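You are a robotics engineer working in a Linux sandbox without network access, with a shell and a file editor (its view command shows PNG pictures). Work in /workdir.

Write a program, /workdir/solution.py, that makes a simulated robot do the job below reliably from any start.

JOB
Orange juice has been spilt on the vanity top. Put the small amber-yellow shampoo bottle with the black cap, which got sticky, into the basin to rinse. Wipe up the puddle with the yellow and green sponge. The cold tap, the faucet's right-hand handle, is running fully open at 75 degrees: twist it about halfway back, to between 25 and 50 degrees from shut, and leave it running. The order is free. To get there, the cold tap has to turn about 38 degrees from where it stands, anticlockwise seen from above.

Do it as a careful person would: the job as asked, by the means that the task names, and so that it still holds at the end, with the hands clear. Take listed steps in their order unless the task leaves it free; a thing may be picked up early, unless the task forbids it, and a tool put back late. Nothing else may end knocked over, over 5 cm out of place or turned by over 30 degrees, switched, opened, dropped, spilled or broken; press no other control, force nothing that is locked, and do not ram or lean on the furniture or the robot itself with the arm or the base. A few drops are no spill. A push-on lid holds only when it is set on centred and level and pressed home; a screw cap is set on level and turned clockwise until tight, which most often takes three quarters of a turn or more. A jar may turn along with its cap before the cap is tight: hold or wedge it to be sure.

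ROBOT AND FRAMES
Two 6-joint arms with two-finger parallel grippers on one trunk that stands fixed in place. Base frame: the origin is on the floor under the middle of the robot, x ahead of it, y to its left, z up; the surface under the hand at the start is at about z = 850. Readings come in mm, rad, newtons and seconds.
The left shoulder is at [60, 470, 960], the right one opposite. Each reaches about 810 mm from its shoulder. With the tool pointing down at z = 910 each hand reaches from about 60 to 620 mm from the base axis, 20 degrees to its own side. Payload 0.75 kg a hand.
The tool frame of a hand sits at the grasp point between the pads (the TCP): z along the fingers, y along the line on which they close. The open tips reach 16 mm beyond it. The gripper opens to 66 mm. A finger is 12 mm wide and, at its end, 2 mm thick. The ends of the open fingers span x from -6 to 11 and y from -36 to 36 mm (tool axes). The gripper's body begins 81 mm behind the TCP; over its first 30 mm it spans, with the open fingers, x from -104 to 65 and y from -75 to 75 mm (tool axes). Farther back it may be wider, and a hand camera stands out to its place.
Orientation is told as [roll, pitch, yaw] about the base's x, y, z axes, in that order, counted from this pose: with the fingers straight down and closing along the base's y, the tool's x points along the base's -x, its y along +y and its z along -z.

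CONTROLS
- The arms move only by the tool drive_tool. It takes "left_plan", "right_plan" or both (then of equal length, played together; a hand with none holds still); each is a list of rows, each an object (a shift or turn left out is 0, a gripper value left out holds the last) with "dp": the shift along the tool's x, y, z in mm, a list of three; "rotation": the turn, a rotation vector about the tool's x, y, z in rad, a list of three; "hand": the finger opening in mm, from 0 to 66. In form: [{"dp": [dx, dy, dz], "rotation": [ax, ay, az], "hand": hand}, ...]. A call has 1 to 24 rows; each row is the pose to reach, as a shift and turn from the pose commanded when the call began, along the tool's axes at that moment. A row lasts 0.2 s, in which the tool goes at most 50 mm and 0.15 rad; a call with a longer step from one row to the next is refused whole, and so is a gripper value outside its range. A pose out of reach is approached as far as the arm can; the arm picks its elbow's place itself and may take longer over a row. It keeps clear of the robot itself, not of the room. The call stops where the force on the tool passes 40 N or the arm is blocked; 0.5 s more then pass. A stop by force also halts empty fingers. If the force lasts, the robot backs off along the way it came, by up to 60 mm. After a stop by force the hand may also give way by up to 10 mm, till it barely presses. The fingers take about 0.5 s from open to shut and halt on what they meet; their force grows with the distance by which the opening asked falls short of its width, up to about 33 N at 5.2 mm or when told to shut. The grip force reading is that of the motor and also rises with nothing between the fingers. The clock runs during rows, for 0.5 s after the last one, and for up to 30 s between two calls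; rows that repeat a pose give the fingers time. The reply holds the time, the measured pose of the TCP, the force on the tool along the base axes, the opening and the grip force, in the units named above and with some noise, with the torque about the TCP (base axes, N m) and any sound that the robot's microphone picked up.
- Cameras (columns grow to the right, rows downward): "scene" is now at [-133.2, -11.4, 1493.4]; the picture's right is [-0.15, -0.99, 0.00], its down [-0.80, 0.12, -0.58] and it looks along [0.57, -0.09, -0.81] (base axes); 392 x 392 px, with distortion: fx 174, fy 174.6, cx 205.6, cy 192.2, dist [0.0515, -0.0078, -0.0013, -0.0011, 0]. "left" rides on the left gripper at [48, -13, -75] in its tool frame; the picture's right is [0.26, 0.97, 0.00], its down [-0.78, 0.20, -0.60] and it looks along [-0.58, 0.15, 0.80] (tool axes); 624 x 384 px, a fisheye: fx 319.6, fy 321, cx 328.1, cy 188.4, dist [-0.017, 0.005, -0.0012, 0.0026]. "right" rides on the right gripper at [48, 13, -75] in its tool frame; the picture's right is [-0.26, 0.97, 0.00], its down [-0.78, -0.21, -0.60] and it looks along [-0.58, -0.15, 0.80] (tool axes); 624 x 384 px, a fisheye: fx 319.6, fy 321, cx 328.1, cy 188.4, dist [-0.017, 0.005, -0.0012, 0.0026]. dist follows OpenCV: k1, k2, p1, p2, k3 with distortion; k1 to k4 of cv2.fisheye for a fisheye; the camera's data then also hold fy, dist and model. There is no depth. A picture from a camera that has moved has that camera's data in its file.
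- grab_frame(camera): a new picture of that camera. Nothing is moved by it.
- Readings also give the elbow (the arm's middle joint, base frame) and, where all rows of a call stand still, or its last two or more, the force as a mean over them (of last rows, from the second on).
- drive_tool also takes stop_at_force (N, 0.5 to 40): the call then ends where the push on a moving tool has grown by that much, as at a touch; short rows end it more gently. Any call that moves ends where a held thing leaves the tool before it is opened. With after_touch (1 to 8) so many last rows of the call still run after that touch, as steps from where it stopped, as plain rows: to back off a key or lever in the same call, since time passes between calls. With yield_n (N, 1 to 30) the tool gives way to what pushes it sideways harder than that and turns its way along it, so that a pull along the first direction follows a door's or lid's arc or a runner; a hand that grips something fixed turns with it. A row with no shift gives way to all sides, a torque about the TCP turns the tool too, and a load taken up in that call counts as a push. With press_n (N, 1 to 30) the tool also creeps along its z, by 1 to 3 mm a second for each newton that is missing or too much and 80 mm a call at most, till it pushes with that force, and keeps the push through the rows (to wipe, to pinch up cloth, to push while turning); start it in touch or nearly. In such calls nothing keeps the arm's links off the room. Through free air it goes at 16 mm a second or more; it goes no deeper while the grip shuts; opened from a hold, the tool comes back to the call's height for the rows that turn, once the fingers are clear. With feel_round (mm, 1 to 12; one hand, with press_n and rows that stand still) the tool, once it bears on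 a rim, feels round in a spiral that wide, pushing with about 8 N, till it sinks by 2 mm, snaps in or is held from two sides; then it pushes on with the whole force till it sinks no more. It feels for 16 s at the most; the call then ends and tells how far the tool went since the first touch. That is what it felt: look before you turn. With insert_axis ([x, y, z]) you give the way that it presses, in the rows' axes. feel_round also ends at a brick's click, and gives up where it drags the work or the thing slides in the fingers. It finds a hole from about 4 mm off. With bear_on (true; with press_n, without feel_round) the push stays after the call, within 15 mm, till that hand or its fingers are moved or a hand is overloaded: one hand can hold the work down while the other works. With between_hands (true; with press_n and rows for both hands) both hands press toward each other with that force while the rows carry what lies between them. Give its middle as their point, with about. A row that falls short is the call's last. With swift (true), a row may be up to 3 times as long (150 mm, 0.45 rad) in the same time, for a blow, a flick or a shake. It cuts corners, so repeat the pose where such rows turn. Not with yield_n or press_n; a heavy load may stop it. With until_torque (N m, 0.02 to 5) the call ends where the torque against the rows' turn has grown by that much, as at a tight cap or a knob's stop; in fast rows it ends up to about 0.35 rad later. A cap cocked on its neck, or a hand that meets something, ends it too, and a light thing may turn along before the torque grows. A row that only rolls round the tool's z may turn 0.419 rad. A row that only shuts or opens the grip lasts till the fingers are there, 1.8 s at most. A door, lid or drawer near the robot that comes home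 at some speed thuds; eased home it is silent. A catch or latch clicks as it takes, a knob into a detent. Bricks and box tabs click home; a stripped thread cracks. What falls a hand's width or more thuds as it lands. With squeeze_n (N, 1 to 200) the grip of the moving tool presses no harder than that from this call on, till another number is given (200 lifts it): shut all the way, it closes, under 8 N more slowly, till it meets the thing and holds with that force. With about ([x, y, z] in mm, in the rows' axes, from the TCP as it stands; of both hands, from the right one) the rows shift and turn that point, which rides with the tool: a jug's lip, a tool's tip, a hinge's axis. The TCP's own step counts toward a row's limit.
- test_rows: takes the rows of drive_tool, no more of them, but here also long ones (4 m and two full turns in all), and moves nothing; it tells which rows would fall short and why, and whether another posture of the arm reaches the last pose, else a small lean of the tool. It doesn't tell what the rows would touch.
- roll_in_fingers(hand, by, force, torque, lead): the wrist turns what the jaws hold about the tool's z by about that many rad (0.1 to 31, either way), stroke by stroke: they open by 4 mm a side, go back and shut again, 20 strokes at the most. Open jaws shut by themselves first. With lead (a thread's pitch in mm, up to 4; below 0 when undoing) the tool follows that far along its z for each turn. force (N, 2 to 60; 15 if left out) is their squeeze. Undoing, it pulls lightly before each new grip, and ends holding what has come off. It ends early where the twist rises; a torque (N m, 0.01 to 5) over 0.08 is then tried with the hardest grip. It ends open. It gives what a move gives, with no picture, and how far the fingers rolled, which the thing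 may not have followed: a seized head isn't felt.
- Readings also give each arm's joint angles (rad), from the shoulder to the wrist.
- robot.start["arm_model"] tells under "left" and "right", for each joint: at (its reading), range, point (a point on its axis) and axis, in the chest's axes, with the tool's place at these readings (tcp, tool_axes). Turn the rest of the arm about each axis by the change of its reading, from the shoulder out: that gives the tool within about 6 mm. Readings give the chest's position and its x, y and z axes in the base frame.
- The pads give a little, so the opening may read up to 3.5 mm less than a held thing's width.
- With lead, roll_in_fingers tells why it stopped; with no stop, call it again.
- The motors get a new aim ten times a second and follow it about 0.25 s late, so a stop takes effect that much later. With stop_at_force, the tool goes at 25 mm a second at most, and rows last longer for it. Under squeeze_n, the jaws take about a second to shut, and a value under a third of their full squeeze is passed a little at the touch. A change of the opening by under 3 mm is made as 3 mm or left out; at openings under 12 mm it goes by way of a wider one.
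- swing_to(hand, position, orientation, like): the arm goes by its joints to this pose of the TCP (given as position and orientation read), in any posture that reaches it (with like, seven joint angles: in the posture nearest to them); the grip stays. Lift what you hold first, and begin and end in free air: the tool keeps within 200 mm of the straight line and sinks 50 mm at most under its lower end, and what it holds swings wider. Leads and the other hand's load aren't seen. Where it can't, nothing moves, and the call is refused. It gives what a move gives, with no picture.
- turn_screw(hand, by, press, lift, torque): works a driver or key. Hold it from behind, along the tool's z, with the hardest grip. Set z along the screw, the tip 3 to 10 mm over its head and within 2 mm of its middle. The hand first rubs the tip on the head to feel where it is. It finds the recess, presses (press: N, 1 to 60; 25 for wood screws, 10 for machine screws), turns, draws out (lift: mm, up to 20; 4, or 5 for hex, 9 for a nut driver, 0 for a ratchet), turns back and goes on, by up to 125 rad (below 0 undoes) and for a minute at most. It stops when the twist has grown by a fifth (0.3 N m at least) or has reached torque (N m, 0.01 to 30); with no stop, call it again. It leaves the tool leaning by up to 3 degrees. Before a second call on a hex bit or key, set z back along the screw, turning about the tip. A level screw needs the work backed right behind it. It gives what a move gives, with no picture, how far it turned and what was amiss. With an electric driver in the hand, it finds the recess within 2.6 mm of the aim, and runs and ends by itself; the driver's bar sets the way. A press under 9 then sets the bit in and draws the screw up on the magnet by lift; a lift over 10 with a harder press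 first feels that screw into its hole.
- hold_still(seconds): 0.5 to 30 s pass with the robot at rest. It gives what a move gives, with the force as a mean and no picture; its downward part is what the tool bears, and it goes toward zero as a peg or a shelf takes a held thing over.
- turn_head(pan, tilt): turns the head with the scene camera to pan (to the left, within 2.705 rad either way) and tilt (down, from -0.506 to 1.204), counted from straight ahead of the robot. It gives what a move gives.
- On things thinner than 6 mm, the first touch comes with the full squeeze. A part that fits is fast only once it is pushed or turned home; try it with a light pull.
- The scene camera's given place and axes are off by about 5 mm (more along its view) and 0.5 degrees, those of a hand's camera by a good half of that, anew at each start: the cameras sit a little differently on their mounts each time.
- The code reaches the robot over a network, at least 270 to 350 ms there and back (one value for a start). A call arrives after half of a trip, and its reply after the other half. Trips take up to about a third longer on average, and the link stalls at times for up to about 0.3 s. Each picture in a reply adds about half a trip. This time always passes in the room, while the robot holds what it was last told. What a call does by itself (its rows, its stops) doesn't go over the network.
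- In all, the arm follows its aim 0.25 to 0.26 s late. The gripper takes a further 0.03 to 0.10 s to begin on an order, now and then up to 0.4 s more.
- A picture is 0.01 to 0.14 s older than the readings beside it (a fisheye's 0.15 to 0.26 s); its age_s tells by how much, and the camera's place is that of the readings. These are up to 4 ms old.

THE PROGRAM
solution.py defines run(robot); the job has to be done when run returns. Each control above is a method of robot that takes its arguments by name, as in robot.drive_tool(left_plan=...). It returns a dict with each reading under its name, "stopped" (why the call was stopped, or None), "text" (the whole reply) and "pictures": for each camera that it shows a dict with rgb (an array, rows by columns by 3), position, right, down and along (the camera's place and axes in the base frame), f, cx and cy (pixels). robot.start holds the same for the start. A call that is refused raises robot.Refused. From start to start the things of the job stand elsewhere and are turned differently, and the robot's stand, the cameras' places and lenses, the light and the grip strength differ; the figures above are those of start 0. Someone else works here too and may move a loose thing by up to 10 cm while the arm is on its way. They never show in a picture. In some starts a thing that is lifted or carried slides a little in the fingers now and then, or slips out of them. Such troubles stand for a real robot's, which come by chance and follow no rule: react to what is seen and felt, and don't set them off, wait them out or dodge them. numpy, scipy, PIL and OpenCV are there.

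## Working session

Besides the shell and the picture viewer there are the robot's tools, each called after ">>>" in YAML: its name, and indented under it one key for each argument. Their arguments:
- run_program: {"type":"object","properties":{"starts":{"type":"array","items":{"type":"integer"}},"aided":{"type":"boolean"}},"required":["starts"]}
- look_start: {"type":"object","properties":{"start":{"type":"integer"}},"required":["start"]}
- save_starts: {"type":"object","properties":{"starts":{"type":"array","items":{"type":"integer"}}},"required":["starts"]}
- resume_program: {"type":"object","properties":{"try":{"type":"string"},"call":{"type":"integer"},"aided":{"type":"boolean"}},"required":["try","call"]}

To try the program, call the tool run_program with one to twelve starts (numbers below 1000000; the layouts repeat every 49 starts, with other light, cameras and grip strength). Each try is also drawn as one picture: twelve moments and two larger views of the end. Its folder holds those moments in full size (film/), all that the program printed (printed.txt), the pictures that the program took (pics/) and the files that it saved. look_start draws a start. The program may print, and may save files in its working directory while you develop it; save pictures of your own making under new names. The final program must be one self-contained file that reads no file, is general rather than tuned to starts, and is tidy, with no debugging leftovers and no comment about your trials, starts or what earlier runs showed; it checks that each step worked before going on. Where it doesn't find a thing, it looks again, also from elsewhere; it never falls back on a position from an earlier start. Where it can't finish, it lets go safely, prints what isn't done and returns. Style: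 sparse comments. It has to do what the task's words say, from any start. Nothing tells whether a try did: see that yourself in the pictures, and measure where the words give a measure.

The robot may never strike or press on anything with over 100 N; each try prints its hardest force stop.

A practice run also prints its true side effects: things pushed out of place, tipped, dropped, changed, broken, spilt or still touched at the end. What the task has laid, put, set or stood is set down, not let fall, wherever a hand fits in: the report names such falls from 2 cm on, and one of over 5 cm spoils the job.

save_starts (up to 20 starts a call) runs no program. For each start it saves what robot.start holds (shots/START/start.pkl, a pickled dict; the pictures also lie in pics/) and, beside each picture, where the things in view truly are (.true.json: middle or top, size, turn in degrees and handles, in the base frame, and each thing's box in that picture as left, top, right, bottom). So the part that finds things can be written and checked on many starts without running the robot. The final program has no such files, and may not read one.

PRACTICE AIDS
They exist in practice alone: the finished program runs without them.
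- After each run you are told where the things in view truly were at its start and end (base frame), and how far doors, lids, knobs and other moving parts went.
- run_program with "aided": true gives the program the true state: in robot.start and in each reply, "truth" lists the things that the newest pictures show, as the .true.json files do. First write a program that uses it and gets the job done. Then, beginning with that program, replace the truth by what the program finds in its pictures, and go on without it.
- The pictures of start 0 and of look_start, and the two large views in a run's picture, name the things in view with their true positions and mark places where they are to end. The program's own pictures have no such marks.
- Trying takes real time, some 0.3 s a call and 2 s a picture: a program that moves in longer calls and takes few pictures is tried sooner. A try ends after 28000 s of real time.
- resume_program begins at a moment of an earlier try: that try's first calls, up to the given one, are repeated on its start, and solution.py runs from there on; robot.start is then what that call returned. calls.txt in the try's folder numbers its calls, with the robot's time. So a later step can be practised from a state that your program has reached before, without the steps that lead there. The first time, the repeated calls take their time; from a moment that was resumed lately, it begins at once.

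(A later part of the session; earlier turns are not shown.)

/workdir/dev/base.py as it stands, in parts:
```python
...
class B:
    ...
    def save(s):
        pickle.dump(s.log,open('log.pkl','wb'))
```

```bash
cd /workdir && sleep 2; sed -n 330,640p solution.py
```

```text
    @staticmethod
    def hits(view, local):
        """Points of the top along rays, their slopes by the view's shift and twist, and their scatter."""
        rays = local @ view.R.T
        rays[:, 2] = np.minimum(rays[:, 2], -0.02)
        length = (TOP - view.p[2]) / rays[:, 2]
        points = view.p + rays * length[:, None]
        slide = np.concatenate([np.tile(np.eye(2), (len(rays), 1, 1)), -(rays[:, :2] / rays[:, 2:])[..., None]], 2)
        swing = np.cross((points - view.tool_p)[:, None], slide)
        return points[:, :2], np.concatenate([slide, swing], 2), np.abs(length) / np.sqrt(-rays[:, 2]) / 450

    def match(self, a, b):
        if min(len(a.mark_rays), len(b.mark_rays)) < 30:
            return None
        pairs = np.array([(m.queryIdx, m.trainIdx) for m, second in cv2.BFMatcher().knnMatch(a.marks, b.marks, k=2)
                          if m.distance < 0.85 * second.distance], int).reshape(-1, 2)
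        rays_a, rays_b = a.mark_rays[pairs[:, 0]], b.mark_rays[pairs[:, 1]]
        at_a, at_b = self.hits(a, rays_a)[0], self.hits(b, rays_b)[0]
        near = np.flatnonzero(norm(at_a - at_b, axis=1) < 110)
        if len(near) < 25:
            return None
        _, fits = cv2.findHomography(at_a[near], at_b[near], cv2.USAC_MAGSAC, 2.5)
        good = near[fits.ravel() > 0] if fits is not None else []
        if len(good) < 25:
            return None
        return a, b, rays_a[good], rays_b[good]

    @staticmethod
    def misfit(view):
        p, R, J = view.arm.forward(view.joints + view.arm.offset)
        return np.r_[view.tool_p - p, turn_of(view.tool_R @ R.T)], J

    def adjust(self, views, links):
        slot = {id(part): np.arange(6 * i, 6 * i + 6) for i, part in enumerate(views + self.arms)}
        for spread in (20, 8, 3, 1.5, 1, 1):
            H, g = np.zeros((6 * len(slot),) * 2), np.zeros(6 * len(slot))

            def weigh(parts, J, error):
                J = J[:, np.repeat([id(part) in slot for part in parts], 6)]
                at = np.concatenate([slot[id(part)] for part in parts if id(part) in slot])
                H[np.ix_(at, at)] += J.T @ J
                g[at] += J.T @ error

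            for arm in self.arms:
                weigh([arm], np.diag(1 / OFFSET_SPREAD), arm.offset / OFFSET_SPREAD)
            for view in self.views:
                if view.matched or id(view) in slot:
                    error, J = self.misfit(view)
                    weigh([view, view.arm], np.c_[np.eye(6), -J] / PLAY[:, None], error / PLAY)
            for a, b, rays_a, rays_b in links:
                some = slice(None, None, max(1, len(rays_a) // 120))
                (at_a, Ja, sa), (at_b, Jb, sb) = self.hits(a, rays_a[some]), self.hits(b, rays_b[some])
                scatter = np.hypot(sa, sb)[:, None]
                error = (at_a - at_b) / scatter
                J = np.concatenate([Ja, -Jb], 2) / scatter[..., None]
                J[:, :, [2, 8]] -= error[..., None] / (a.p[2] + b.p[2] - 2 * TOP)
                weight = 0.5 / np.sqrt(1 + (error ** 2).sum(1, keepdims=True) / spread ** 2)
                weigh([a, b], (J * weight[..., None]).reshape(-1, 12), (error * weight).ravel())
            steps = -np.linalg.solve(H, g)
            for view in views:
                step = steps[slot[id(view)]]
                self.place(view, view.tool_p + step[:3], turn(step[3:]) @ view.tool_R)
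            for arm in self.arms:
                arm.offset = arm.offset + steps[slot[id(arm)]]
        for view in views:
            error = self.misfit(view)[0]
            view.arm.shift, view.arm.twist = error[:3], turn(error[3:])

    def calibrate(self):
        for arm in self.arms:
            views = [view for view in self.views if view.arm is arm and view.width > 64]
            arm.lens_place = mount_offset(views, arm.lens_given, arm.lens_axes)
        for view in self.views:
            self.place(view, view.tool_p, view.tool_R)
        self.adjust(self.views, self.links)


def find_sponge(view):
    """Middle (on the top) and heading of the sponge lying green side up, and the share of it that is seen."""
    best = None
    for blob in blobs(view.green, 150)[:3]:
        middle = view.on_level(blob.mean(0)[::-1], TOP + 29)[0]
        if norm(middle - view.p) > 600:
            continue
        grid = level_grid(middle - 100, middle + 100, 2, TOP + 29)
        green = view.sample(view.green, grid)
        evidence = green - view.sample(view.clear * (1 - view.green), grid)
        offsets = level_grid([-60, -60], [61, 61], 2, 0)
        for angle in rad(np.arange(-90, 90, 5)):
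            shape = (sponge_outline(offsets, angle) < 0).astype(np.float32)
            scores = cv2.filter2D(evidence, -1, shape / shape.sum(), borderType=cv2.BORDER_CONSTANT)
            at = np.unravel_index(np.argmax(scores), scores.shape)
            if scores[at] > max(0.4, 0.85 * green.sum() / shape.sum(), best[0] if best else 0):
                best = scores[at], grid[at], angle
    if not best:
        return None
    seen, middle, angle = best
    edge = np.argwhere((view.green > cv2.erode(view.green, np.ones((3, 3)))) & (view.clear > 0))[:, ::-1]
    levels = np.array([view.on_level(edge, TOP + height) for height in (26, 31)])
    levels = levels[:, np.abs(sponge_outline(levels[0] - middle, angle)) < 10]

    def misfit(x):
        gaps = sponge_outline(levels - middle - [x[0], x[1], 0], angle + x[2] / 50).min(0)
        return np.r_[gaps - x[3], 0.2 * x[:3], 3 * x[3]]

    x = least_squares(misfit, np.zeros(4), loss="cauchy").x
    return Thing(np.r_[middle[:2] + x[:2], TOP], heading(angle + x[2] / 50), seen)


def sponge_outline(offsets, angle):
    sides = np.abs(offsets @ np.array([heading(angle), heading(angle + np.pi / 2)]).T) - SPONGE / 2 + 7
    return norm(np.maximum(sides, 0), axis=-1) + np.minimum(sides.max(-1), 0) - 7


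def bottle_scores(view, middles, axes):
    """How well the picture fits bottles, all standing or all lying, with these middles and axes; 1 at best."""
    middles, axes = np.broadcast_arrays(middles, axes)
    side = np.cross(axes, middles - view.p)
    side /= norm(side, axis=1, keepdims=True)
    frames = np.stack([axes, side, np.cross(axes, side)], 1)

    def band(heights, radius, angles, image):
        h, a = (part.ravel() for part in np.meshgrid(heights, rad(angles)))
        points = np.c_[h - 44, radius * np.sin(a), radius * np.cos(a)]
        return view.sample(image, middles[:, None] + points @ frames).mean(1)

    front, back = np.arange(-80, 81, 20), np.arange(100, 261, 20)
    foot, shoulder = band([3, 8], 15, front, view.amber), band([61, 64, 67], 14.5, front, view.amber)
    cap = band([77, 81, 85], 11, front, view.cap)
    if axes[0, 2] < 0.7:
        body = band(range(14, 58, 7), 15, front, view.lit_body)
        stray = band(range(2, 68, 6), 19, [-90, 90], view.lit_body) + band([76, 80, 84], 11.5, front, view.lit_body)
        return 0.2 * foot + 0.1 * shoulder + 0.42 * body + 0.25 * cap - 0.25 * stray
    body = band(range(14, 58, 7), 15, front, view.body)
    cap = (cap + band([88], 10, back, view.cap)) / 2
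    around = band(range(2, 68, 6), 18, [-90, 90], view.amber) + band([-2], 16, front, view.amber) / 2
    stray = band([76, 80, 84], 11.5, front, view.amber) + band([89], 14, back, view.cap) / 2
    return foot / 6 + shoulder / 3 + 0.25 * body + 0.25 * cap - 0.4 * around - 0.25 * stray


def fit_bottle(view, middle, axis, shifts, turns):
    """Climb to the best fit, moving the bottle only along the given shifts and about the given turns."""
    steps = np.indices((3,) * (len(shifts) + len(turns))).reshape(len(shifts) + len(turns), -1).T - 1.0
    for size in (4, 4, 4, 2, 2, 2, 1, 1, 0.5):
        middles = middle + size * steps[:, :len(shifts)] @ shifts
        axes = axis + size / 40 * np.cross(steps[:, len(shifts):] @ turns, axis)
        axes /= norm(axes, axis=1, keepdims=True)
        scores = bottle_scores(view, middles, axes)
        best = np.argmax(scores - 1e-4 * np.abs(steps).sum(1))
        middle, axis = middles[best], axes[best]
    return Thing(middle, axis, scores[best])


def find_bottle(view):
    """The bottle standing or lying on the top."""
    found, flat = [], np.eye(3)[:2]
    patches = blobs(view.amber, 25)[:4]
    if not patches:
        return None
    spots = np.vstack([patch[np.linspace(0, len(patch) - 1, 9).astype(int), ::-1] for patch in patches])
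    around = level_grid([-12, -12], [13, 13], 6, 0).reshape(-1, 3)
    standing = np.vstack([view.on_level(spots, TOP + height) for height in (5, 35, 62)])
    standing[:, 2] = TOP + 44
    middles = (standing[:, None] + around).reshape(-1, 3)
    found.append(fit_bottle(view, middles[np.argmax(bottle_scores(view, middles, UP))], UP, flat, np.zeros((0, 3))))
    axes = np.array([heading(a) for a in rad(np.arange(0, 360, 15))])
    middles = (view.on_level(spots, TOP + 16)[:, None, None] + np.array([-20, 0, 20, 38])[:, None, None] * axes)
    middles, axes = (part.reshape(-1, 3) for part in np.broadcast_arrays(middles, axes))
    best = np.argmax(bottle_scores(view, middles, axes))
    found.append(fit_bottle(view, middles[best], axes[best], flat, UP[None]))
    best = max(found, key=lambda thing: thing.fit)
    return best if best.fit > np.interp(norm(best.middle - view.p), (200, 450, 650), (0.5, 0.65, 1)) else None


def has_slid(before, after, bottle):
    """Whether the held bottle's amber shoulder has left its place between two pictures."""
    window = np.zeros_like(before.amber)
    cv2.circle(window, np.round(before.pixels(bottle.middle + 16 * bottle.axis)).astype(int).tolist(), 60, 1, -1)
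    window *= before.amber
    return (window * (after.warm > 0.25)).sum() < 0.35 * window.sum()


def find_bottle_in_bowl(view, basin):
    """The bowl's sheen pales the amber, so here the bottle is the warm patch with white all round it."""
    for blob in blobs(view.tan, 80):
        middle = view.on_level(blob.mean(0)[::-1], BOWL_FLOOR + 45)[0]
        ring = middle + 65 * np.array([heading(a) for a in rad(np.arange(0, 360, 15))])
        if norm((middle - basin)[:2] / BOWL) < 0.65 and view.sample(view.white, ring).mean() > 0.4:
            return Thing(middle, UP, 1.0)
    return None


def find_basin(views):
    """Middle of the white oval bowl."""
    grid = level_grid([100, -300], [1000, 800], 4, TOP - 15)
    evidence = np.mean([view.sample(view.white - view.clear * (1 - view.white), grid) for view in views], 0)
    oval = (norm(level_grid([-220, -220], [221, 221], 4)[..., :2] / BOWL, axis=-1) < 1).astype(np.float32)
    scores = cv2.filter2D(evidence, -1, oval / oval.sum(), borderType=cv2.BORDER_CONSTANT)
    at = np.unravel_index(np.argmax(scores), scores.shape)
    return np.r_[grid[at][:2], TOP] if scores[at] > 0.3 else None


def find_juice(view, low, high, least):
    """The juice patches of at least this area on the stone within these bounds, as arrays of points."""
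    grid = level_grid(low, high, 1.0)
    juice = view.sample(view.juice, grid)
    stone = view.sample(view.clear * (np.abs(view.red) < 0.12) * (np.abs(view.warm) < 0.2), grid)
    patches = []
    for blob in blobs(juice, least):
        patch = np.zeros(juice.shape, np.uint8)
        patch[tuple(blob.T)] = 1
        border = cv2.dilate(patch, np.ones((25, 25))) > cv2.dilate(patch, np.ones((11, 11)))
        if stone[border].mean() > 0.5:
            patches.append(grid[patch > 0])
    return patches


def ball_scores(view, image, middles, radius, sides):
    """How much balls at these middles stand out in an image against what lies on the given sides of them."""
    rays = (middles - view.p) / norm(middles - view.p, axis=-1, keepdims=True)
    across = np.cross(rays, UP) / norm(rays[..., :2], axis=-1, keepdims=True)
    upward = np.cross(across, rays)

    def ring(size, angles):
        return np.mean([view.sample(image, middles + size * radius * (np.cos(a) * upward + np.sin(a) * across))
                        for a in rad(angles)], 0)

    return (ring(0.75, np.arange(0, 360, 45)) + ring(0.3, np.arange(0, 360, 90))) / 2 - ring(1.6, sides)


def find_tap(views, near):
    """The brass finial on the tap's axis, and the heading of the chrome lever under it."""
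    grid = level_grid(near - 30, near + 30, 0.5, near[2])
    scores = np.mean([ball_scores(view, np.clip(view.warm, 0, 0.4) * np.clip(view.light + 0.3, 0, 0.6), grid, 5,
                                  np.arange(-90, 91, 30)) for view in views], 0)
    finial = grid[np.unravel_index(np.argmax(scores), scores.shape)]
    axes = np.array([heading(a) for a in rad(np.arange(185, 275, 0.5))])
    levers = 0
    for view in views:
        shine = np.clip(view.light - 1.5 * np.minimum(view.warm, 0), 0, 0.8)
        levers += ball_scores(view, shine, finial - 8 * UP + 61 * axes, 8.5, np.arange(0, 360, 30)) / len(views)
    return Thing(finial, axes[np.argmax(levers)], levers.max()) if scores.max() > 0.03 and levers.max() > 0.2 else None


CRUISE = TOP + 160
SIGN = {"left": 1.0, "right": -1.0}
TIPS = np.array([2.5, 0.0, 16.0])
LEFT_TIP = np.array([2.5, 33.0, 16.0])
FINIAL_FROM_BASIN = np.array([232.0, -53.0, 77.0])
SHUT_HEADING = 270
TAP_GOAL = 39
EMPTY = 18
OVERVIEW, LATEST = slice(6), slice(-2, None)


class Failed(Exception):
    pass


def bearing(vector):
    return np.arctan2(vector[1], vector[0])


def level(point, z):
    return np.r_[point[:2], z]


def reach(arm, point, tool_point, least=0, swing=0):
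    """The least leaning pose, heading away from the shoulder, that brings a point of the tool to this point."""
    for lean in range(least, 59, 2):
        R = attitude(bearing(point - arm.shoulder) + rad(swing), rad(lean))
        if arm.spare(point - R @ tool_point, R) > 20:
            break
    return point - R @ tool_point, R


def in_reach(arm, p, R):
    while arm.spare(p, R) < 12 and norm((p - arm.shoulder)[:2]) > 200:
        p = p - 3 * heading(bearing(p - arm.shoulder))
    return p, R


def drawn_back(arm, p, R):
    """The pose back along the fingers at which their tips clear the bottle's cap."""
    return in_reach(arm, p - R[:, 2] * max(TOP + 125 - p[2], 0) / max(-R[2, 2], 0.6), R)


def move(arm, p, R, **options):
    for _ in range(3):
        stopped = arm.go(p, R, **options)
        if not stopped:
            return
    raise Failed(f"the {arm.side} arm was stopped: {stopped}")


def travel(arm, p, R, **options):
    """Move to a pose, over the things on the top unless it is close by."""
    at, axes = arm.pose()
    if norm((p - at)[:2]) > 70:
        for point, turned in ((at, axes), (p, R)):
            if point[2] < CRUISE - 15:
                move(arm, *in_reach(arm, level(point, CRUISE), turned))
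    move(arm, p, R, **options)


def bring(arm, p, R, **options):
    """Move with the bottle; tells whether it is still held."""
    for _ in range(3):
        if arm.width < EMPTY or not arm.go(*in_reach(arm, p, R), **options):
            break
```

```bash
cd /workdir && sleep 2; sed -n 640,1000p solution.py
```

```text
            break
        arm.grip(0)
    return arm.width > EMPTY


def lower(arm, down, R):
    """Sink in small steps till the bottle bears on the ground; the joints' friction would fool a force stop."""
    lag = 0.0
    for _ in range(40):
        z = arm.pose()[0][2]
        if lag < 2:
            arm.strain = np.zeros(6)
        if lag > 12 or z < down[2] - 2 or not bring(arm, level(down, z - 8), R, step=5):
            break
        lag = max(0.0, lag + 7 - (z - arm.pose()[0][2]))
    arm.ease_off()


def let_go(arm):
    if arm.width < 54:
        arm.grip(arm.width + 12)
    arm.grip(66)
    move(arm, *drawn_back(arm, *arm.pose()))


def park(arm):
    p = np.array([330, 330 * SIGN[arm.side], TOP + 210])
    if norm(arm.pose()[0] - p) > 30:
        travel(arm, p, attitude(rad(-10 * SIGN[arm.side])))


def grasp_pose(arm, bottle, lean):
    """A low hold on the body, which leaves the bottle room to slide."""
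    outward = bearing(bottle.middle - arm.shoulder)
    if bottle.axis[2] > 0.7:
        R = attitude(outward, rad(lean))
        return bottle.middle - 10 * UP - TIPS[0] * R[:, 0], R
    yaw = outward + (bearing(bottle.axis) - outward + np.pi / 2) % np.pi - np.pi / 2
    R = turn(rad(lean) * heading(outward - np.pi / 2)) @ attitude(yaw)
    return bottle.middle - 6 * bottle.axis + (6 + 20 * abs(R[2, 1])) * UP - TIPS[0] * R[:, 0], R


class Job:
    def __init__(self, robot):
        self.left, self.right = self.arms = [Arm(robot, "left"), Arm(robot, "right")]
        self.survey = Survey(robot, self.arms)
        self.look = self.survey.look
        self.basin = None

    def make_room_for(self, arm):
        park(self.right if arm is self.left else self.left)

    def gaze(self, arm, point, distance=250, swing=0):
        between_fingers = np.array([-0.338, 0.133 * SIGN[arm.side], 0.932])
        self.make_room_for(arm)
        travel(arm, *reach(arm, point, arm.lens_place + distance * between_fingers, swing=swing))
        return self.look(arm)

    def search(self, name, finder, near=None):
        """Look round a point, then all over the top and into the basin, till the finder sees its thing."""
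        places = [] if near is None else [near + [0, y, 0] for y in (0, -70, 70)]
        places += [self.basin + [x, y, 0] for y in (-350, -500, -220, -650) for x in (-120, 40)]
        for place in places + [self.basin, self.basin + [-200, 0, 0]]:
            arm = self.left if place[1] > self.basin[1] - 150 else self.right
            found = finder(self.gaze(arm, level(place, TOP)))
            if found is not None:
                return found
        raise Failed(f"the {name} was not found")

    def over_bowl(self, point, margin=0.0):
        return norm((point - self.basin)[..., :2] / (BOWL + margin), axis=-1) < 1

    def get_bearings(self):
        left, right = self.arms
        for arm, x, y, yaw in ((right, 330, -330, 20), (left, 330, 220, 0), (right, 380, -200, 0), (left, 450, 150, 0)):
            move(arm, np.array([x, y, TOP + 205]), attitude(rad(yaw)))
            self.look(arm)
        self.survey.calibrate()
        self.basin = find_basin([view.classified() for view in self.survey.views if view.arm is left])
        for x, y in ((500, 250), (450, 400), (600, 150)):
            if self.basin is None:
                self.basin = find_basin([self.gaze(left, np.array([x, y, TOP]), 330)])
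        if self.basin is None:
            raise Failed("the basin was not found")

    def give_up(self):
        for arm in self.arms:
            p, R = arm.pose()
            if 27 < arm.width < 36:
                lower(arm, level(p, 20 + (BOWL_FLOOR if self.over_bowl(p) else TOP)), R)
            let_go(arm)

    def measure_tap(self, near):
        """The cold tap's finial, and how far open the tap stands."""
        for swings in ((0, 0, 25), (12, -8, 18)):
            views = [self.gaze(self.left, near + [-20, -10, -10], distance, swing)
                     for distance, swing in zip((300, 220, 240), swings)]
            tap = find_tap(views, near)
            if tap:
                return tap.middle, SHUT_HEADING - deg(bearing(tap.axis)) % 360
        raise Failed("the cold tap was not found")

    def push_lever(self, finial, start, end):
        """Sweep the left fingertip round the tap between two headings; tells the heading that it got to."""
        arm = self.left

        def pose(angle, back=0, up=0):
            tip = finial + 53 * heading(rad(angle)) - 12 * UP
            for yaw in range(10, -21, -1):
                R = attitude(rad(yaw), rad(64))
                if arm.spare(tip - R @ LEFT_TIP, R) > 18:
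                    break
            return tip - R @ LEFT_TIP - back * R[:, 2] + up * UP, R

        move(arm, *pose(start, 70, 30))
        move(arm, *pose(start, 35), within=3)
        self.look(arm)
        if not arm.go(*pose(start), step=10, within=2):
            for angle in np.linspace(start, end, int((end - start) / 10) + 2)[1:]:
                if arm.go(*pose(angle), step=4):
                    break
        p, R = arm.pose()
        reached = deg(bearing(p + R @ LEFT_TIP - finial)) % 360
        free = max(start, reached - 16)
        move(arm, *pose(free), step=6)
        move(arm, *pose(free, 70, 30))
        return reached

    def turn_tap(self):
        finial, angle = self.measure_tap(self.basin + FINIAL_FROM_BASIN)
        lead = 5.0  # degrees by which the lever runs ahead of the fingertip
        for _ in range(4):
            if angle < TAP_GOAL + 5:
                break
            reached = self.push_lever(finial, SHUT_HEADING - angle - 17, SHUT_HEADING - TAP_GOAL - lead)
            before, (finial, angle) = angle, self.measure_tap(finial)
            lead = np.clip(SHUT_HEADING - angle - reached + 2, -3, 15) if angle < before - 3 else lead - 4
        if not 26 < angle < 49:
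            raise Failed(f"the tap stands at about {angle:.0f} degrees")

    def bottle_in(self, view):
        # Only from above the bowl can a bottle that stands in front of it not pass for one inside.
        return (find_bottle_in_bowl(view, self.basin) if self.over_bowl(view.p) else None) or find_bottle(view)

    def handover_spot(self):
        """A place on the top, between the basin, the front edge and the sponge, that both hands reach."""
        spots = level_grid(self.basin + [-190, -260, 0], self.basin + [-100, -120, 0], 5)
        spots = spots[~self.over_bowl(spots, 45)]
        room = np.minimum(555 - norm((spots - self.left.shoulder)[:, :2], axis=1),
                          690 - norm((spots - self.right.shoulder)[:, :2], axis=1))
        sponge = self.last_sponge()
        if sponge:
            room = np.minimum(room, sponge_outline(spots - sponge.middle, bearing(sponge.axis)) - 15)
        return spots[np.argmax(room)]

    def pick(self, arm, bottle, lean):
        """Grip the bottle once it is seen to stay put; tells where it was last seen and whether it is held."""
        self.make_room_for(arm)
        for _ in range(4):
            p, R = grasp_pose(arm, bottle, lean)
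            travel(arm, *drawn_back(arm, p + 15 * R[:, 0], R), within=3)
            expected, bottle = bottle, find_bottle(self.look(arm))
            if not bottle:
                return expected, False
            p, R = grasp_pose(arm, bottle, lean)
            if arm.spare(p, R) < 12:
                break
            if norm(bottle.middle - expected.middle) < 8 and norm(turn_of(R @ arm.pose()[1].T)) < 0.25:
                if not arm.go(p, R, step=10, within=3):
                    arm.grip(0, squeeze_n=30)
                if 24 < arm.width < 36:
                    return bottle, True
                let_go(arm)
                break
        return bottle, False

    def carry(self, arm, bottle, spot, R):
        """Take the held bottle low over the top to a spot and set it down; if it slides, back for a new grip."""
        p, axes = arm.pose()
        down = level(spot + R @ axes.T @ (p - bottle.middle), spot[2] + p[2] - TOP)
        gripped, height, slid = self.look(arm), 44, False
        for share in np.linspace(0, 1, int(norm((down - p)[:2]) / 85) + 2):
            at, turned = level(p + share * (down - p), p[2]), turn(share * turn_of(R @ axes.T)) @ axes
            if not bring(arm, at + height * UP, turned, within=5):
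                return
            if self.over_bowl(at) and self.over_bowl(spot):
                bring(arm, down + 110 * UP, R)
                bring(arm, down + height * UP, R)
                break
            if not slid and has_slid(gripped, self.look(arm), bottle):
                height, slid = height + 18 * (share > 0), True
                bring(arm, at + height * UP, turned)
                if share == 0 or self.over_bowl(spot):
                    down, R = p, axes
                    bring(arm, down + height * UP, R)
                    break
        lower(arm, down, R)

    def rinse_bottle(self):
        """Only the left hand reaches into the basin; the right one first brings the bottle within its reach."""
        left, right = self.arms
        seen = self.survey.recall(find_bottle, OVERVIEW)
        near = max(seen, key=lambda thing: thing.fit).middle if seen else None
        bottle = self.search("bottle", self.bottle_in, near)
        for _ in range(20):
            if bottle.middle[2] < TOP:
                return
            beside_stopper = [0, 55, 0] if bottle.axis[2] > 0.7 else [-15, 70, 0]
            arm, lean, spot = left, 0, level(self.basin + beside_stopper, BOWL_FLOOR)
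            if left.spare(*grasp_pose(left, bottle, 0)) < 20:
                arm, spot = right, self.handover_spot()
                ends = bottle, bottle._replace(middle=level(spot, bottle.middle[2]))
                for lean in range(20 if bottle.axis[2] > 0.7 else 0, 50, 2):
                    if all(right.spare(*grasp_pose(right, end, lean)) > 25 for end in ends):
                        break
            bottle, holding = self.pick(arm, bottle, lean)
            near = bottle.middle
            if holding:
                swing = turn(UP * (bearing(spot - arm.shoulder) - bearing(near - arm.shoulder)))
                self.carry(arm, bottle, spot, attitude(rad(-90)) if arm is left else swing @ arm.pose()[1])
                near = arm.pose()[0]
                let_go(arm)
            bottle = self.bottle_in(self.look(arm)) or self.search("bottle", self.bottle_in, near)
        raise Failed("the bottle could not be moved")

    def last_sponge(self):
        seen = self.survey.recall(find_sponge, LATEST) or self.survey.recall(find_sponge, OVERVIEW)
        return max(seen, key=lambda thing: thing.fit, default=None)

    def hover(self, middle):
        """Hold the fingers just off the sponge, following it if it has been moved; tells where it is."""
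        arm = self.right
        for _ in range(5):
            p, R = reach(arm, middle + 34 * UP, TIPS, 28)
            travel(arm, p - 62 * R[:, 2], R)
            sponge = find_sponge(self.look(arm))
            if sponge and norm(sponge.middle - middle) < 30:
                return sponge
            if not sponge:
                arm.grip(66)
                sponge = self.search("sponge", find_sponge, middle)
                self.make_room_for(arm)
                arm.grip(24)
            middle = sponge.middle
        raise Failed("the sponge could not be reached")

    def slide(self, sponge, goal):
        """Press on the sponge and rub it along the top to a goal, with a new hold for each stroke lest it tip."""
        arm = self.right
        for _ in range(8):
            length = norm(goal - sponge.middle) + 1e-6
            way = (goal - sponge.middle) / length
            start = sponge.middle - 12 * way
            end = start + way * length / np.ceil(length / 145)
            lean = max(np.arccos(-reach(arm, point + 22 * UP, TIPS, 28)[1][2, 2]) for point in (start, end))
            for point, height, options in ((start, 44, {}), (start, 23, {"step": 8, "within": 3}),
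                                           (end, 23, {"step": 12}), (end, 50, {})):
                R = attitude(bearing(point - arm.shoulder), lean)
                move(arm, point + height * UP - R @ TIPS, R, **options)
            sponge = self.hover(end + 12 * way)
            if norm(goal - sponge.middle) < np.clip(0.3 * length, 25, 40):
                return sponge
        raise Failed("the sponge does not follow the hand")

    def rub_over(self, sponge, juice):
        """Wipe to and fro along the sponge's length, from the near side of the juice to the far one."""
        toward = juice.mean(0) - sponge.middle
        along, across = (way if way @ toward > 0 else -way for way in (sponge.axis, np.cross(UP, sponge.axis)))
        u, v = juice @ along, juice @ across
        ends = u.min() - 22, u.max() + 22
        lanes = np.linspace(v.min() - 14, max(v.max() - 12, v.mean()), int(np.ptp(v) / 12) + 2)
        for k, lane in enumerate(np.r_[lanes[0], lanes, lanes[-1]]):
            sponge = self.slide(sponge, ends[k % 2] * along + lane * across + TOP * UP)
        return sponge

    def wipe(self):
        arm = self.right

        def puddle(view):
            patches = find_juice(view, self.basin + [-220, -750, 0], self.basin + [240, -150, 0], 400)
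            return patches[0] if patches else None

        sponge = self.last_sponge()
        seen = self.survey.recall(puddle, OVERVIEW)
        juice = self.search("puddle", puddle, max(seen, key=len).mean(0) if seen else None)
        middle, home = juice.mean(0), None
        sponge = sponge or self.search("sponge", find_sponge)
        for _ in range(4):
            self.make_room_for(arm)
            arm.grip(24)
            sponge = self.hover(sponge.middle)
            if home is None:
                home = middle + heading(bearing(sponge.middle - middle)) * max(125, norm(sponge.middle - middle))
            sponge = self.slide(self.rub_over(sponge, juice), home)
            arm.grip(66)
            views = (self.gaze(arm, middle, 220, swing) for swing in (0, -15))
            left_over = [patch for view in views for patch in find_juice(view, middle - 110, middle + 110, 12)]
            if not left_over:
                return
            juice = np.vstack(left_over)
        raise Failed("some juice is still there")


def run(robot):
    def attempt(name, step, *arguments):
        try:
            step(*arguments)
        except (Failed, robot.Refused) as error:
            print(f"Not done: {name} ({error})")
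            return False
        return True

    job = Job(robot)
    if attempt("any part of the job", job.get_bearings):
        for name, step in (("turning the cold tap down", job.turn_tap),
                           ("putting the bottle into the basin", job.rinse_bottle),
                           ("wiping up the juice", job.wipe)):
            if not attempt(name, step):
                attempt("letting go", job.give_up)
    for arm in job.arms:
        attempt(f"taking the {arm.side} hand away", park, arm)
```

>>> run_program:
  starts: [4,12,16]

```text
start 4: the program ran to its end; ended at 338 s after 203 calls; force stops 0; side effects: none; picture: runs/029_start4/film.png
truly, at the start (base frame, mm): small shampoo bottle middle [352.0, -176.0, 893.0], turned 39.0 degrees; basin top [513.0, 270.0, 682.0], turned -90.0 degrees; sponge middle [401.0, -56.0, 866.0]; cold tap middle [720.0, 210.0, 915.0], turned to 75.0 degrees (shut 0.0, open 75.0); lid middle [352.0, -176.0, 932.0], turned 39.0 degrees; drain stopper middle [513.0, 270.0, 694.0], slid to 0.0 (shut 0.0, open 10.0)
truly, at the end (base frame, mm): small shampoo bottle middle [511.0, 319.0, 725.0], turned 25.0 degrees; basin top [513.0, 270.0, 682.0], turned -90.0 degrees; sponge middle [389.0, -60.0, 866.0]; cold tap middle [728.0, 197.0, 915.0], turned to 39.3 degrees (shut 0.0, open 75.0); lid middle [511.0, 319.0, 764.0], turned 25.0 degrees; drain stopper middle [513.0, 270.0, 694.0], slid to 0.0 (shut 0.0, open 10.0); hot tap middle [745.0, 354.0, 915.0], turned to 0.0 degrees (shut 0.0, open 75.0)
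truly, parts that move: cold tap turns from 0 (shut) to 75 (open) degrees: 75 at the start, 39.3 to 75 on the way, 39.3 at the end; drain stopper slides from 0 (shut) to 10 (open) mm: 0 at the start, 0 to 0 on the way, 0 at the end; sanitiser pump slides from 0 (shut) to 13 (open) mm: -0 at the start, -0 to -0 on the way, -0 at the end; drain knob slides from 0 (shut) to 30 (open) mm: -0 at the start, -0 to -0 on the way, -0 at the end; hot tap turns from 0 (shut) to 75 (open) degrees: 0 at the start, 0 to 0 on the way, 0 at the end

start 12: the program ran to its end; ended at 338 s after 198 calls; force stops 0; side effects: none; picture: runs/029_start12/film.png
truly, at the start (base frame, mm): small shampoo bottle middle [413.0, -245.0, 893.0], turned -128.0 degrees; basin top [513.0, 270.0, 682.0], turned -90.0 degrees; sponge middle [399.0, -122.0, 866.0]; cold tap middle [720.0, 210.0, 915.0], turned to 75.0 degrees (shut 0.0, open 75.0); lid middle [413.0, -245.0, 932.0], turned -128.0 degrees; sanitiser pump middle [763.0, 62.0, 1059.0], slid to -0.0 (shut 0.0, open 13.0)
truly, at the end (base frame, mm): small shampoo bottle middle [509.0, 320.0, 725.0], turned -134.0 degrees; basin top [513.0, 270.0, 682.0], turned -90.0 degrees; sponge middle [393.0, -126.0, 866.0]; cold tap middle [730.0, 196.0, 915.0], turned to 35.6 degrees (shut 0.0, open 75.0); lid middle [509.0, 320.0, 764.0], turned -134.0 degrees; drain stopper middle [513.0, 270.0, 694.0], slid to 0.0 (shut 0.0, open 10.0)
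truly, parts that move: cold tap turns from 0 (shut) to 75 (open) degrees: 75 at the start, 35.6 to 75 on the way, 35.6 at the end; sanitiser pump slides from 0 (shut) to 13 (open) mm: -0 at the start, -0 to -0 on the way, -0 at the end; drain stopper slides from 0 (shut) to 10 (open) mm: 0 at the start, 0 to 0 on the way, 0 at the end; drain knob slides from 0 (shut) to 30 (open) mm: -0 at the start, -0 to -0 on the way, -0 at the end; hot tap turns from 0 (shut) to 75 (open) degrees: 0 at the start, 0 to 0 on the way, 0 at the end

start 16: the program ran to its end; ended at 351 s after 201 calls; force stops 0; side effects: none; picture: runs/029_start16/film.png
truly, at the start (base frame, mm): small shampoo bottle middle [401.0, -115.0, 893.0], turned -135.0 degrees; basin top [513.0, 270.0, 682.0], turned -90.0 degrees; sponge middle [434.0, -32.0, 866.0]; cold tap middle [720.0, 210.0, 915.0], turned to 75.0 degrees (shut 0.0, open 75.0); lid middle [401.0, -115.0, 932.0], turned -135.0 degrees
truly, at the end (base frame, mm): small shampoo bottle middle [511.0, 318.0, 725.0], turned -154.0 degrees; basin top [513.0, 270.0, 682.0], turned -90.0 degrees; sponge middle [425.0, -33.0, 866.0]; cold tap middle [730.0, 195.0, 915.0], turned to 34.4 degrees (shut 0.0, open 75.0); lid middle [511.0, 318.0, 764.0], turned -154.0 degrees; drain stopper middle [513.0, 270.0, 694.0], slid to 0.0 (shut 0.0, open 10.0); hot tap middle [745.0, 354.0, 915.0], turned to 0.0 degrees (shut 0.0, open 75.0)
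truly, parts that move: cold tap turns from 0 (shut) to 75 (open) degrees: 75 at the start, 34.4 to 75 on the way, 34.4 at the end; drain stopper slides from 0 (shut) to 10 (open) mm: 0 at the start, 0 to 0 on the way, 0 at the end; sanitiser pump slides from 0 (shut) to 13 (open) mm: -0 at the start, -0 to -0 on the way, -0 at the end; drain knob slides from 0 (shut) to 30 (open) mm: -0 at the start, -0 to -0 on the way, -0 at the end; hot tap turns from 0 (shut) to 75 (open) degrees: 0 at the start, 0 to 0 on the way, 0 at the end
```

```bash
cd /workdir && cat runs/029_start*/printed.txt; cat dev/endpics.py; python3 dev/endpics.py 029_start4 029_start12 029_start16 026_start30 026_start31 026_start32 026_start33
```

```text
import sys,glob,numpy as np
from PIL import Image,ImageDraw
T=[]
for r in sys.argv[1:]:
    fs=sorted(glob.glob(f'runs/{r}/pics/*_right.png'))
    i=Image.open(fs[-2]).convert('RGB').rotate(180).crop((150,70,470,350)); ImageDraw.Draw(i).text((3,3),r,fill=(255,255,0)); T.append(np.array(i))
n=min(4,len(T)); T+=[T[0]*0]*(-len(T)%n)
Image.fromarray(np.vstack([np.hstack(T[i:i+n]) for i in range(0,len(T),n)])).save('/tmp/m.png')
```

View /tmp/m.png

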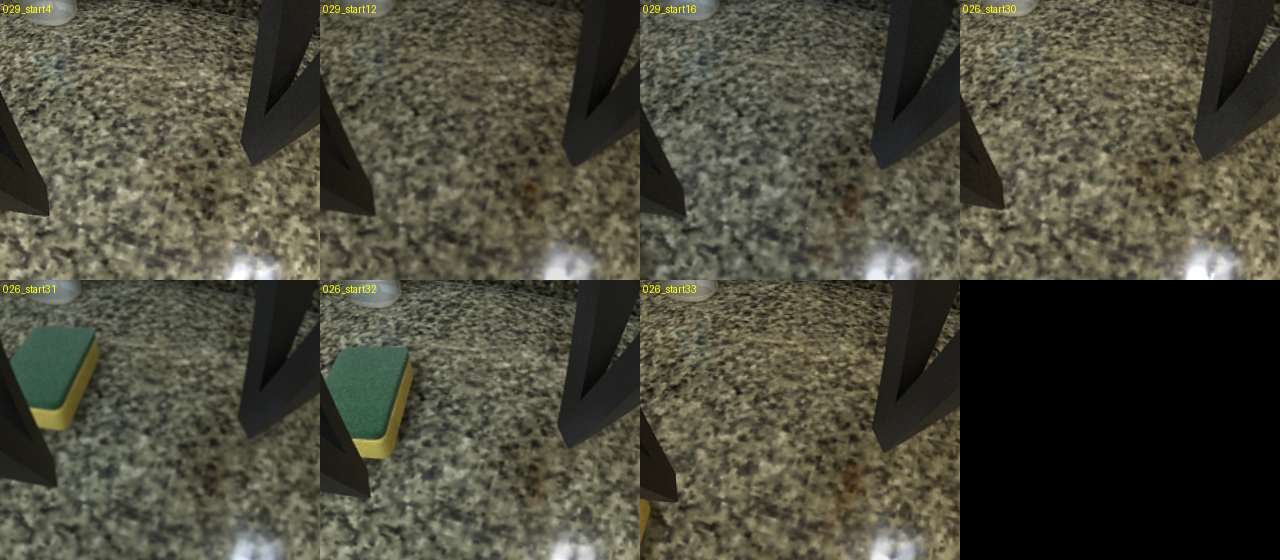

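```bash
cd /workdir && ls runs/029_start16/pics | grep png | tr '\n' ' '; echo; tail -75 runs/029_start16/calls.txt | cut -c1-110 | head -30; ls dev; python3 - <<'E'
import glob,numpy as np
from PIL import Image,ImageDraw
fs=sorted(glob.glob('runs/029_start16/pics/*_right.png'))[-20:]
T=[]
for f in fs:
    i=Image.open(f).convert('RGB').rotate(180).resize((390,240)); ImageDraw.Draw(i).text((3,3),f[-13:],fill=(255,255,0)); T.append(np.array(i))
n=4;T+=[T[0]*0]*(-len(T)%n)
Image.fromarray(np.vstack([np.hstack(T[i:i+n]) for i in range(0,len(T),n)])).save('/tmp/m2.png')
E
```

```text
000_left.png 000_right.png 000_scene.png 002_right.png 005_left.png 007_right.png 010_left.png 014_left.png 016_left.png 019_left.png 024_left.png 038_left.png 040_left.png 043_left.png 047_right.png 050_right.png 054_right.png 056_right.png 059_right.png 061_right.png 064_right.png 080_right.png 086_left.png 090_left.png 093_left.png 096_left.png 115_left.png 120_right.png 124_right.png 133_right.png 143_right.png 151_right.png 160_right.png 169_right.png 177_right.png 186_right.png 193_right.png 202_right.png 210_right.png 219_right.png 227_right.png 233_right.png 235_right.png 
127 227.0 s drive_tool
128 230.1 s drive_tool
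129 231.4 s drive_tool
130 233.0 s drive_tool
131 233.3 s grab_frame
132 235.9 s drive_tool
133 237.7 s drive_tool
134 238.7 s drive_tool
135 239.9 s drive_tool
136 243.1 s drive_tool
137 244.4 s drive_tool
138 246.1 s drive_tool
139 246.5 s grab_frame
140 249.1 s drive_tool
141 250.8 s drive_tool
142 251.9 s drive_tool
143 255.0 s drive_tool
144 256.3 s drive_tool
145 257.9 s drive_tool
146 258.3 s grab_frame
147 261.0 s drive_tool
148 262.7 s drive_tool
149 263.8 s drive_tool
150 264.9 s drive_tool
151 268.0 s drive_tool
152 269.3 s drive_tool
153 271.1 s drive_tool
154 271.5 s grab_frame
155 273.9 s drive_tool
156 275.6 s drive_tool
base.py
cam.py
clean_026.py
core.py
endpics.py
find.py
go.sh
h1.py
h2.py
head.py
job.py
kin.py
lib.py
mk.sh
mont.py
proxy.py
t1.py
t2.py
t3.py
t4.py
t5.py
t6.py
t7.py
t8.py
t9.py
tr.sh
trace.py
u1.py
u10.py
u11.py
u12.py
u13.py
u14.py
u15.py
u16.py
u17.py
u18.py
u19.py
u2.py
u20.py
u21.py
u22.py
u23.py
u24.py
u25.py
u26.py
u27.py
u28.py
u29.py
u3.py
u30.py
u31.py
u32.py
u33.py
u4.py
u5.py
u6.py
u7.py
u8.py
u9.py
vision.py
x1.py
x10.py
x2.py
x3.py
x4.py
x5.py
x6.py
x7.py
x8.py
x9.py
xc.py
```

View /tmp/m2.png

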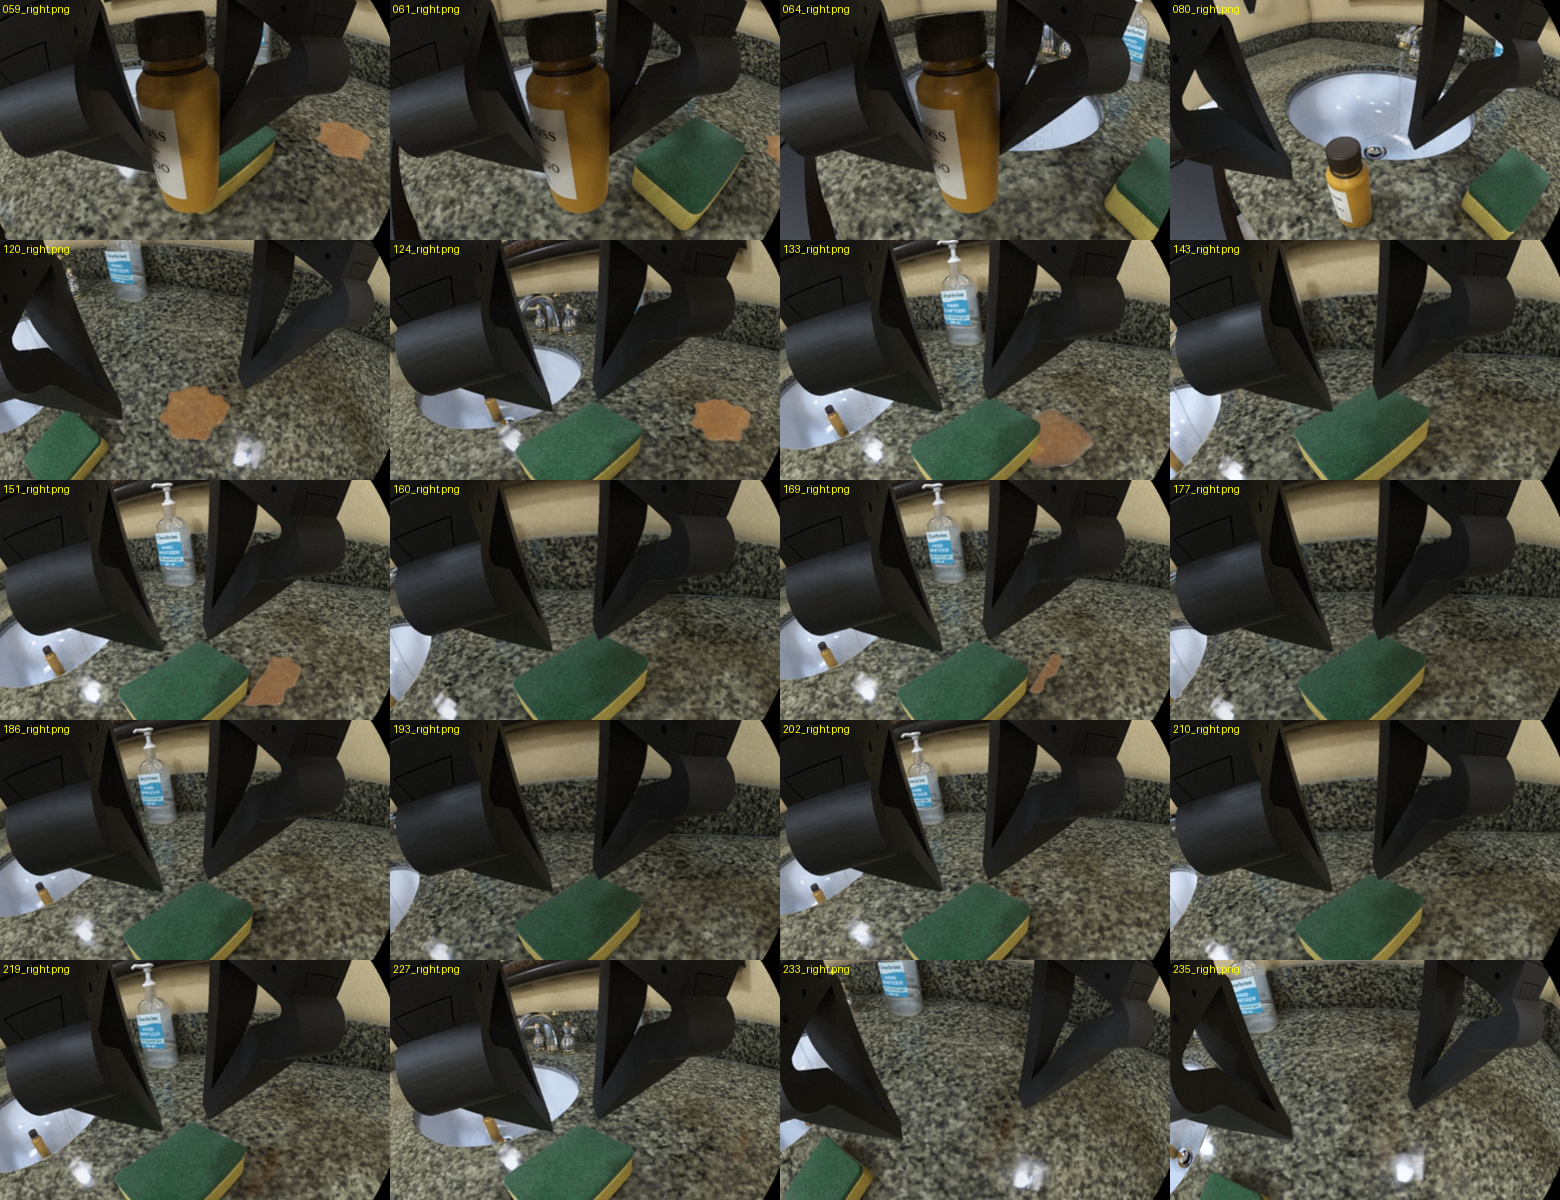

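>>> run_program:
  starts: [34,35,36,37]

```text
start 34: the program ran to its end; ended at 341 s after 207 calls; force stops 0; side effects: none; picture: runs/030_start34/film.png
truly, at the start (base frame, mm): small shampoo bottle middle [448.0, -220.0, 893.0], turned -79.0 degrees; basin top [513.0, 270.0, 682.0], turned -90.0 degrees; sponge middle [531.0, -26.0, 866.0]; cold tap middle [720.0, 210.0, 915.0], turned to 75.0 degrees (shut 0.0, open 75.0); lid middle [448.0, -220.0, 932.0], turned -79.0 degrees; drain stopper middle [513.0, 270.0, 694.0], slid to 0.0 (shut 0.0, open 10.0)
truly, at the end (base frame, mm): small shampoo bottle middle [510.0, 319.0, 725.0], turned -77.0 degrees; basin top [513.0, 270.0, 682.0], turned -90.0 degrees; sponge middle [520.0, -26.0, 866.0]; cold tap middle [729.0, 197.0, 915.0], turned to 39.0 degrees (shut 0.0, open 75.0); lid middle [510.0, 319.0, 764.0], turned -77.0 degrees; drain stopper middle [513.0, 270.0, 694.0], slid to 0.0 (shut 0.0, open 10.0); hot tap middle [745.0, 354.0, 915.0], turned to 0.0 degrees (shut 0.0, open 75.0)
truly, parts that move: cold tap turns from 0 (shut) to 75 (open) degrees: 75 at the start, 39 to 75 on the way, 39 at the end; drain stopper slides from 0 (shut) to 10 (open) mm: 0 at the start, 0 to 0 on the way, 0 at the end; sanitiser pump slides from 0 (shut) to 13 (open) mm: -0 at the start, -0 to -0 on the way, -0 at the end; drain knob slides from 0 (shut) to 30 (open) mm: -0 at the start, -0 to -0 on the way, -0 at the end; hot tap turns from 0 (shut) to 75 (open) degrees: 0 at the start, 0 to 0 on the way, 0 at the end

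start 35: the program ran to its end; ended at 335 s after 208 calls; force stops 0; side effects: none; picture: runs/030_start35/film.png
truly, at the start (base frame, mm): small shampoo bottle middle [398.0, -43.0, 893.0], turned -90.0 degrees; basin top [513.0, 270.0, 682.0], turned -90.0 degrees; sponge middle [523.0, -31.0, 866.0]; cold tap middle [720.0, 210.0, 915.0], turned to 75.0 degrees (shut 0.0, open 75.0); lid middle [398.0, -43.0, 932.0], turned -90.0 degrees
truly, at the end (base frame, mm): small shampoo bottle middle [511.0, 319.0, 725.0], turned -106.0 degrees; basin top [513.0, 270.0, 682.0], turned -90.0 degrees; sponge middle [512.0, -28.0, 866.0]; cold tap middle [728.0, 197.0, 915.0], turned to 39.5 degrees (shut 0.0, open 75.0); lid middle [511.0, 319.0, 764.0], turned -106.0 degrees; drain stopper middle [513.0, 270.0, 694.0], slid to 0.0 (shut 0.0, open 10.0); hot tap middle [745.0, 354.0, 915.0], turned to 0.0 degrees (shut 0.0, open 75.0)
truly, parts that move: cold tap turns from 0 (shut) to 75 (open) degrees: 75 at the start, 39.5 to 75 on the way, 39.5 at the end; drain stopper slides from 0 (shut) to 10 (open) mm: 0 at the start, 0 to 0 on the way, 0 at the end; sanitiser pump slides from 0 (shut) to 13 (open) mm: -0 at the start, -0 to -0 on the way, -0 at the end; drain knob slides from 0 (shut) to 30 (open) mm: -0 at the start, -0 to -0 on the way, -0 at the end; hot tap turns from 0 (shut) to 75 (open) degrees: 0 at the start, 0 to 0 on the way, 0 at the end

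start 36: the program ran to its end; ended at 349 s after 211 calls; force stops 0; side effects: none; picture: runs/030_start36/film.png
truly, at the start (base frame, mm): small shampoo bottle middle [337.0, -142.0, 893.0], turned -165.0 degrees; basin top [513.0, 270.0, 682.0], turned -90.0 degrees; sponge middle [446.0, -40.0, 866.0]; cold tap middle [720.0, 210.0, 915.0], turned to 75.0 degrees (shut 0.0, open 75.0); lid middle [337.0, -142.0, 932.0], turned -165.0 degrees; drain stopper middle [513.0, 270.0, 694.0], slid to 0.0 (shut 0.0, open 10.0)
truly, at the end (base frame, mm): small shampoo bottle middle [510.0, 318.0, 725.0], turned 175.0 degrees; basin top [513.0, 270.0, 682.0], turned -90.0 degrees; sponge middle [438.0, -41.0, 866.0]; cold tap middle [729.0, 196.0, 915.0], turned to 38.0 degrees (shut 0.0, open 75.0); lid middle [510.0, 318.0, 764.0], turned 175.0 degrees; drain stopper middle [513.0, 270.0, 694.0], slid to 0.0 (shut 0.0, open 10.0); hot tap middle [745.0, 354.0, 915.0], turned to 0.0 degrees (shut 0.0, open 75.0)
truly, parts that move: cold tap turns from 0 (shut) to 75 (open) degrees: 75 at the start, 38 to 75 on the way, 38 at the end; drain stopper slides from 0 (shut) to 10 (open) mm: 0 at the start, 0 to 0 on the way, 0 at the end; sanitiser pump slides from 0 (shut) to 13 (open) mm: -0 at the start, -0 to -0 on the way, -0 at the end; drain knob slides from 0 (shut) to 30 (open) mm: -0 at the start, -0 to -0 on the way, -0 at the end; hot tap turns from 0 (shut) to 75 (open) degrees: 0 at the start, 0 to 0 on the way, 0 at the end

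start 37: the program ran to its end; ended at 323 s after 201 calls; force stops 0; side effects: none; picture: runs/030_start37/film.png
truly, at the start (base frame, mm): small shampoo bottle middle [406.0, -224.0, 893.0], turned 162.0 degrees; basin top [513.0, 270.0, 682.0], turned -90.0 degrees; sponge middle [515.0, -25.0, 866.0]; cold tap middle [720.0, 210.0, 915.0], turned to 75.0 degrees (shut 0.0, open 75.0); lid middle [406.0, -224.0, 932.0], turned 162.0 degrees; drain stopper middle [513.0, 270.0, 694.0], slid to 0.0 (shut 0.0, open 10.0); sanitiser pump middle [763.0, 62.0, 1059.0], slid to -0.0 (shut 0.0, open 13.0); hot tap middle [745.0, 354.0, 915.0], turned to 0.0 degrees (shut 0.0, open 75.0); drain knob middle [774.0, 278.0, 930.0], slid to -0.0 (shut 0.0, open 30.0); hand sanitiser bottle middle [767.0, 61.0, 941.0], turned -98.0 degrees
truly, at the end (base frame, mm): small shampoo bottle middle [513.0, 315.0, 725.0], turned 163.0 degrees; basin top [513.0, 270.0, 682.0], turned -90.0 degrees; sponge middle [505.0, -23.0, 866.0]; cold tap middle [728.0, 197.0, 915.0], turned to 39.8 degrees (shut 0.0, open 75.0); lid middle [513.0, 315.0, 764.0], turned 163.0 degrees; drain stopper middle [513.0, 270.0, 694.0], slid to 0.0 (shut 0.0, open 10.0); hot tap middle [745.0, 354.0, 915.0], turned to 0.0 degrees (shut 0.0, open 75.0)
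truly, parts that move: cold tap turns from 0 (shut) to 75 (open) degrees: 75 at the start, 39.8 to 75 on the way, 39.8 at the end; drain stopper slides from 0 (shut) to 10 (open) mm: 0 at the start, 0 to 0 on the way, 0 at the end; sanitiser pump slides from 0 (shut) to 13 (open) mm: -0 at the start, -0 to -0 on the way, -0 at the end; hot tap turns from 0 (shut) to 75 (open) degrees: 0 at the start, 0 to 0 on the way, 0 at the end; drain knob slides from 0 (shut) to 30 (open) mm: -0 at the start, -0 to -0 on the way, -0 at the end
```

```bash
cd /workdir && cat runs/030_start*/printed.txt; python3 dev/endpics.py 030_start34 030_start35 030_start36 030_start37
```

```text
(no output)
```

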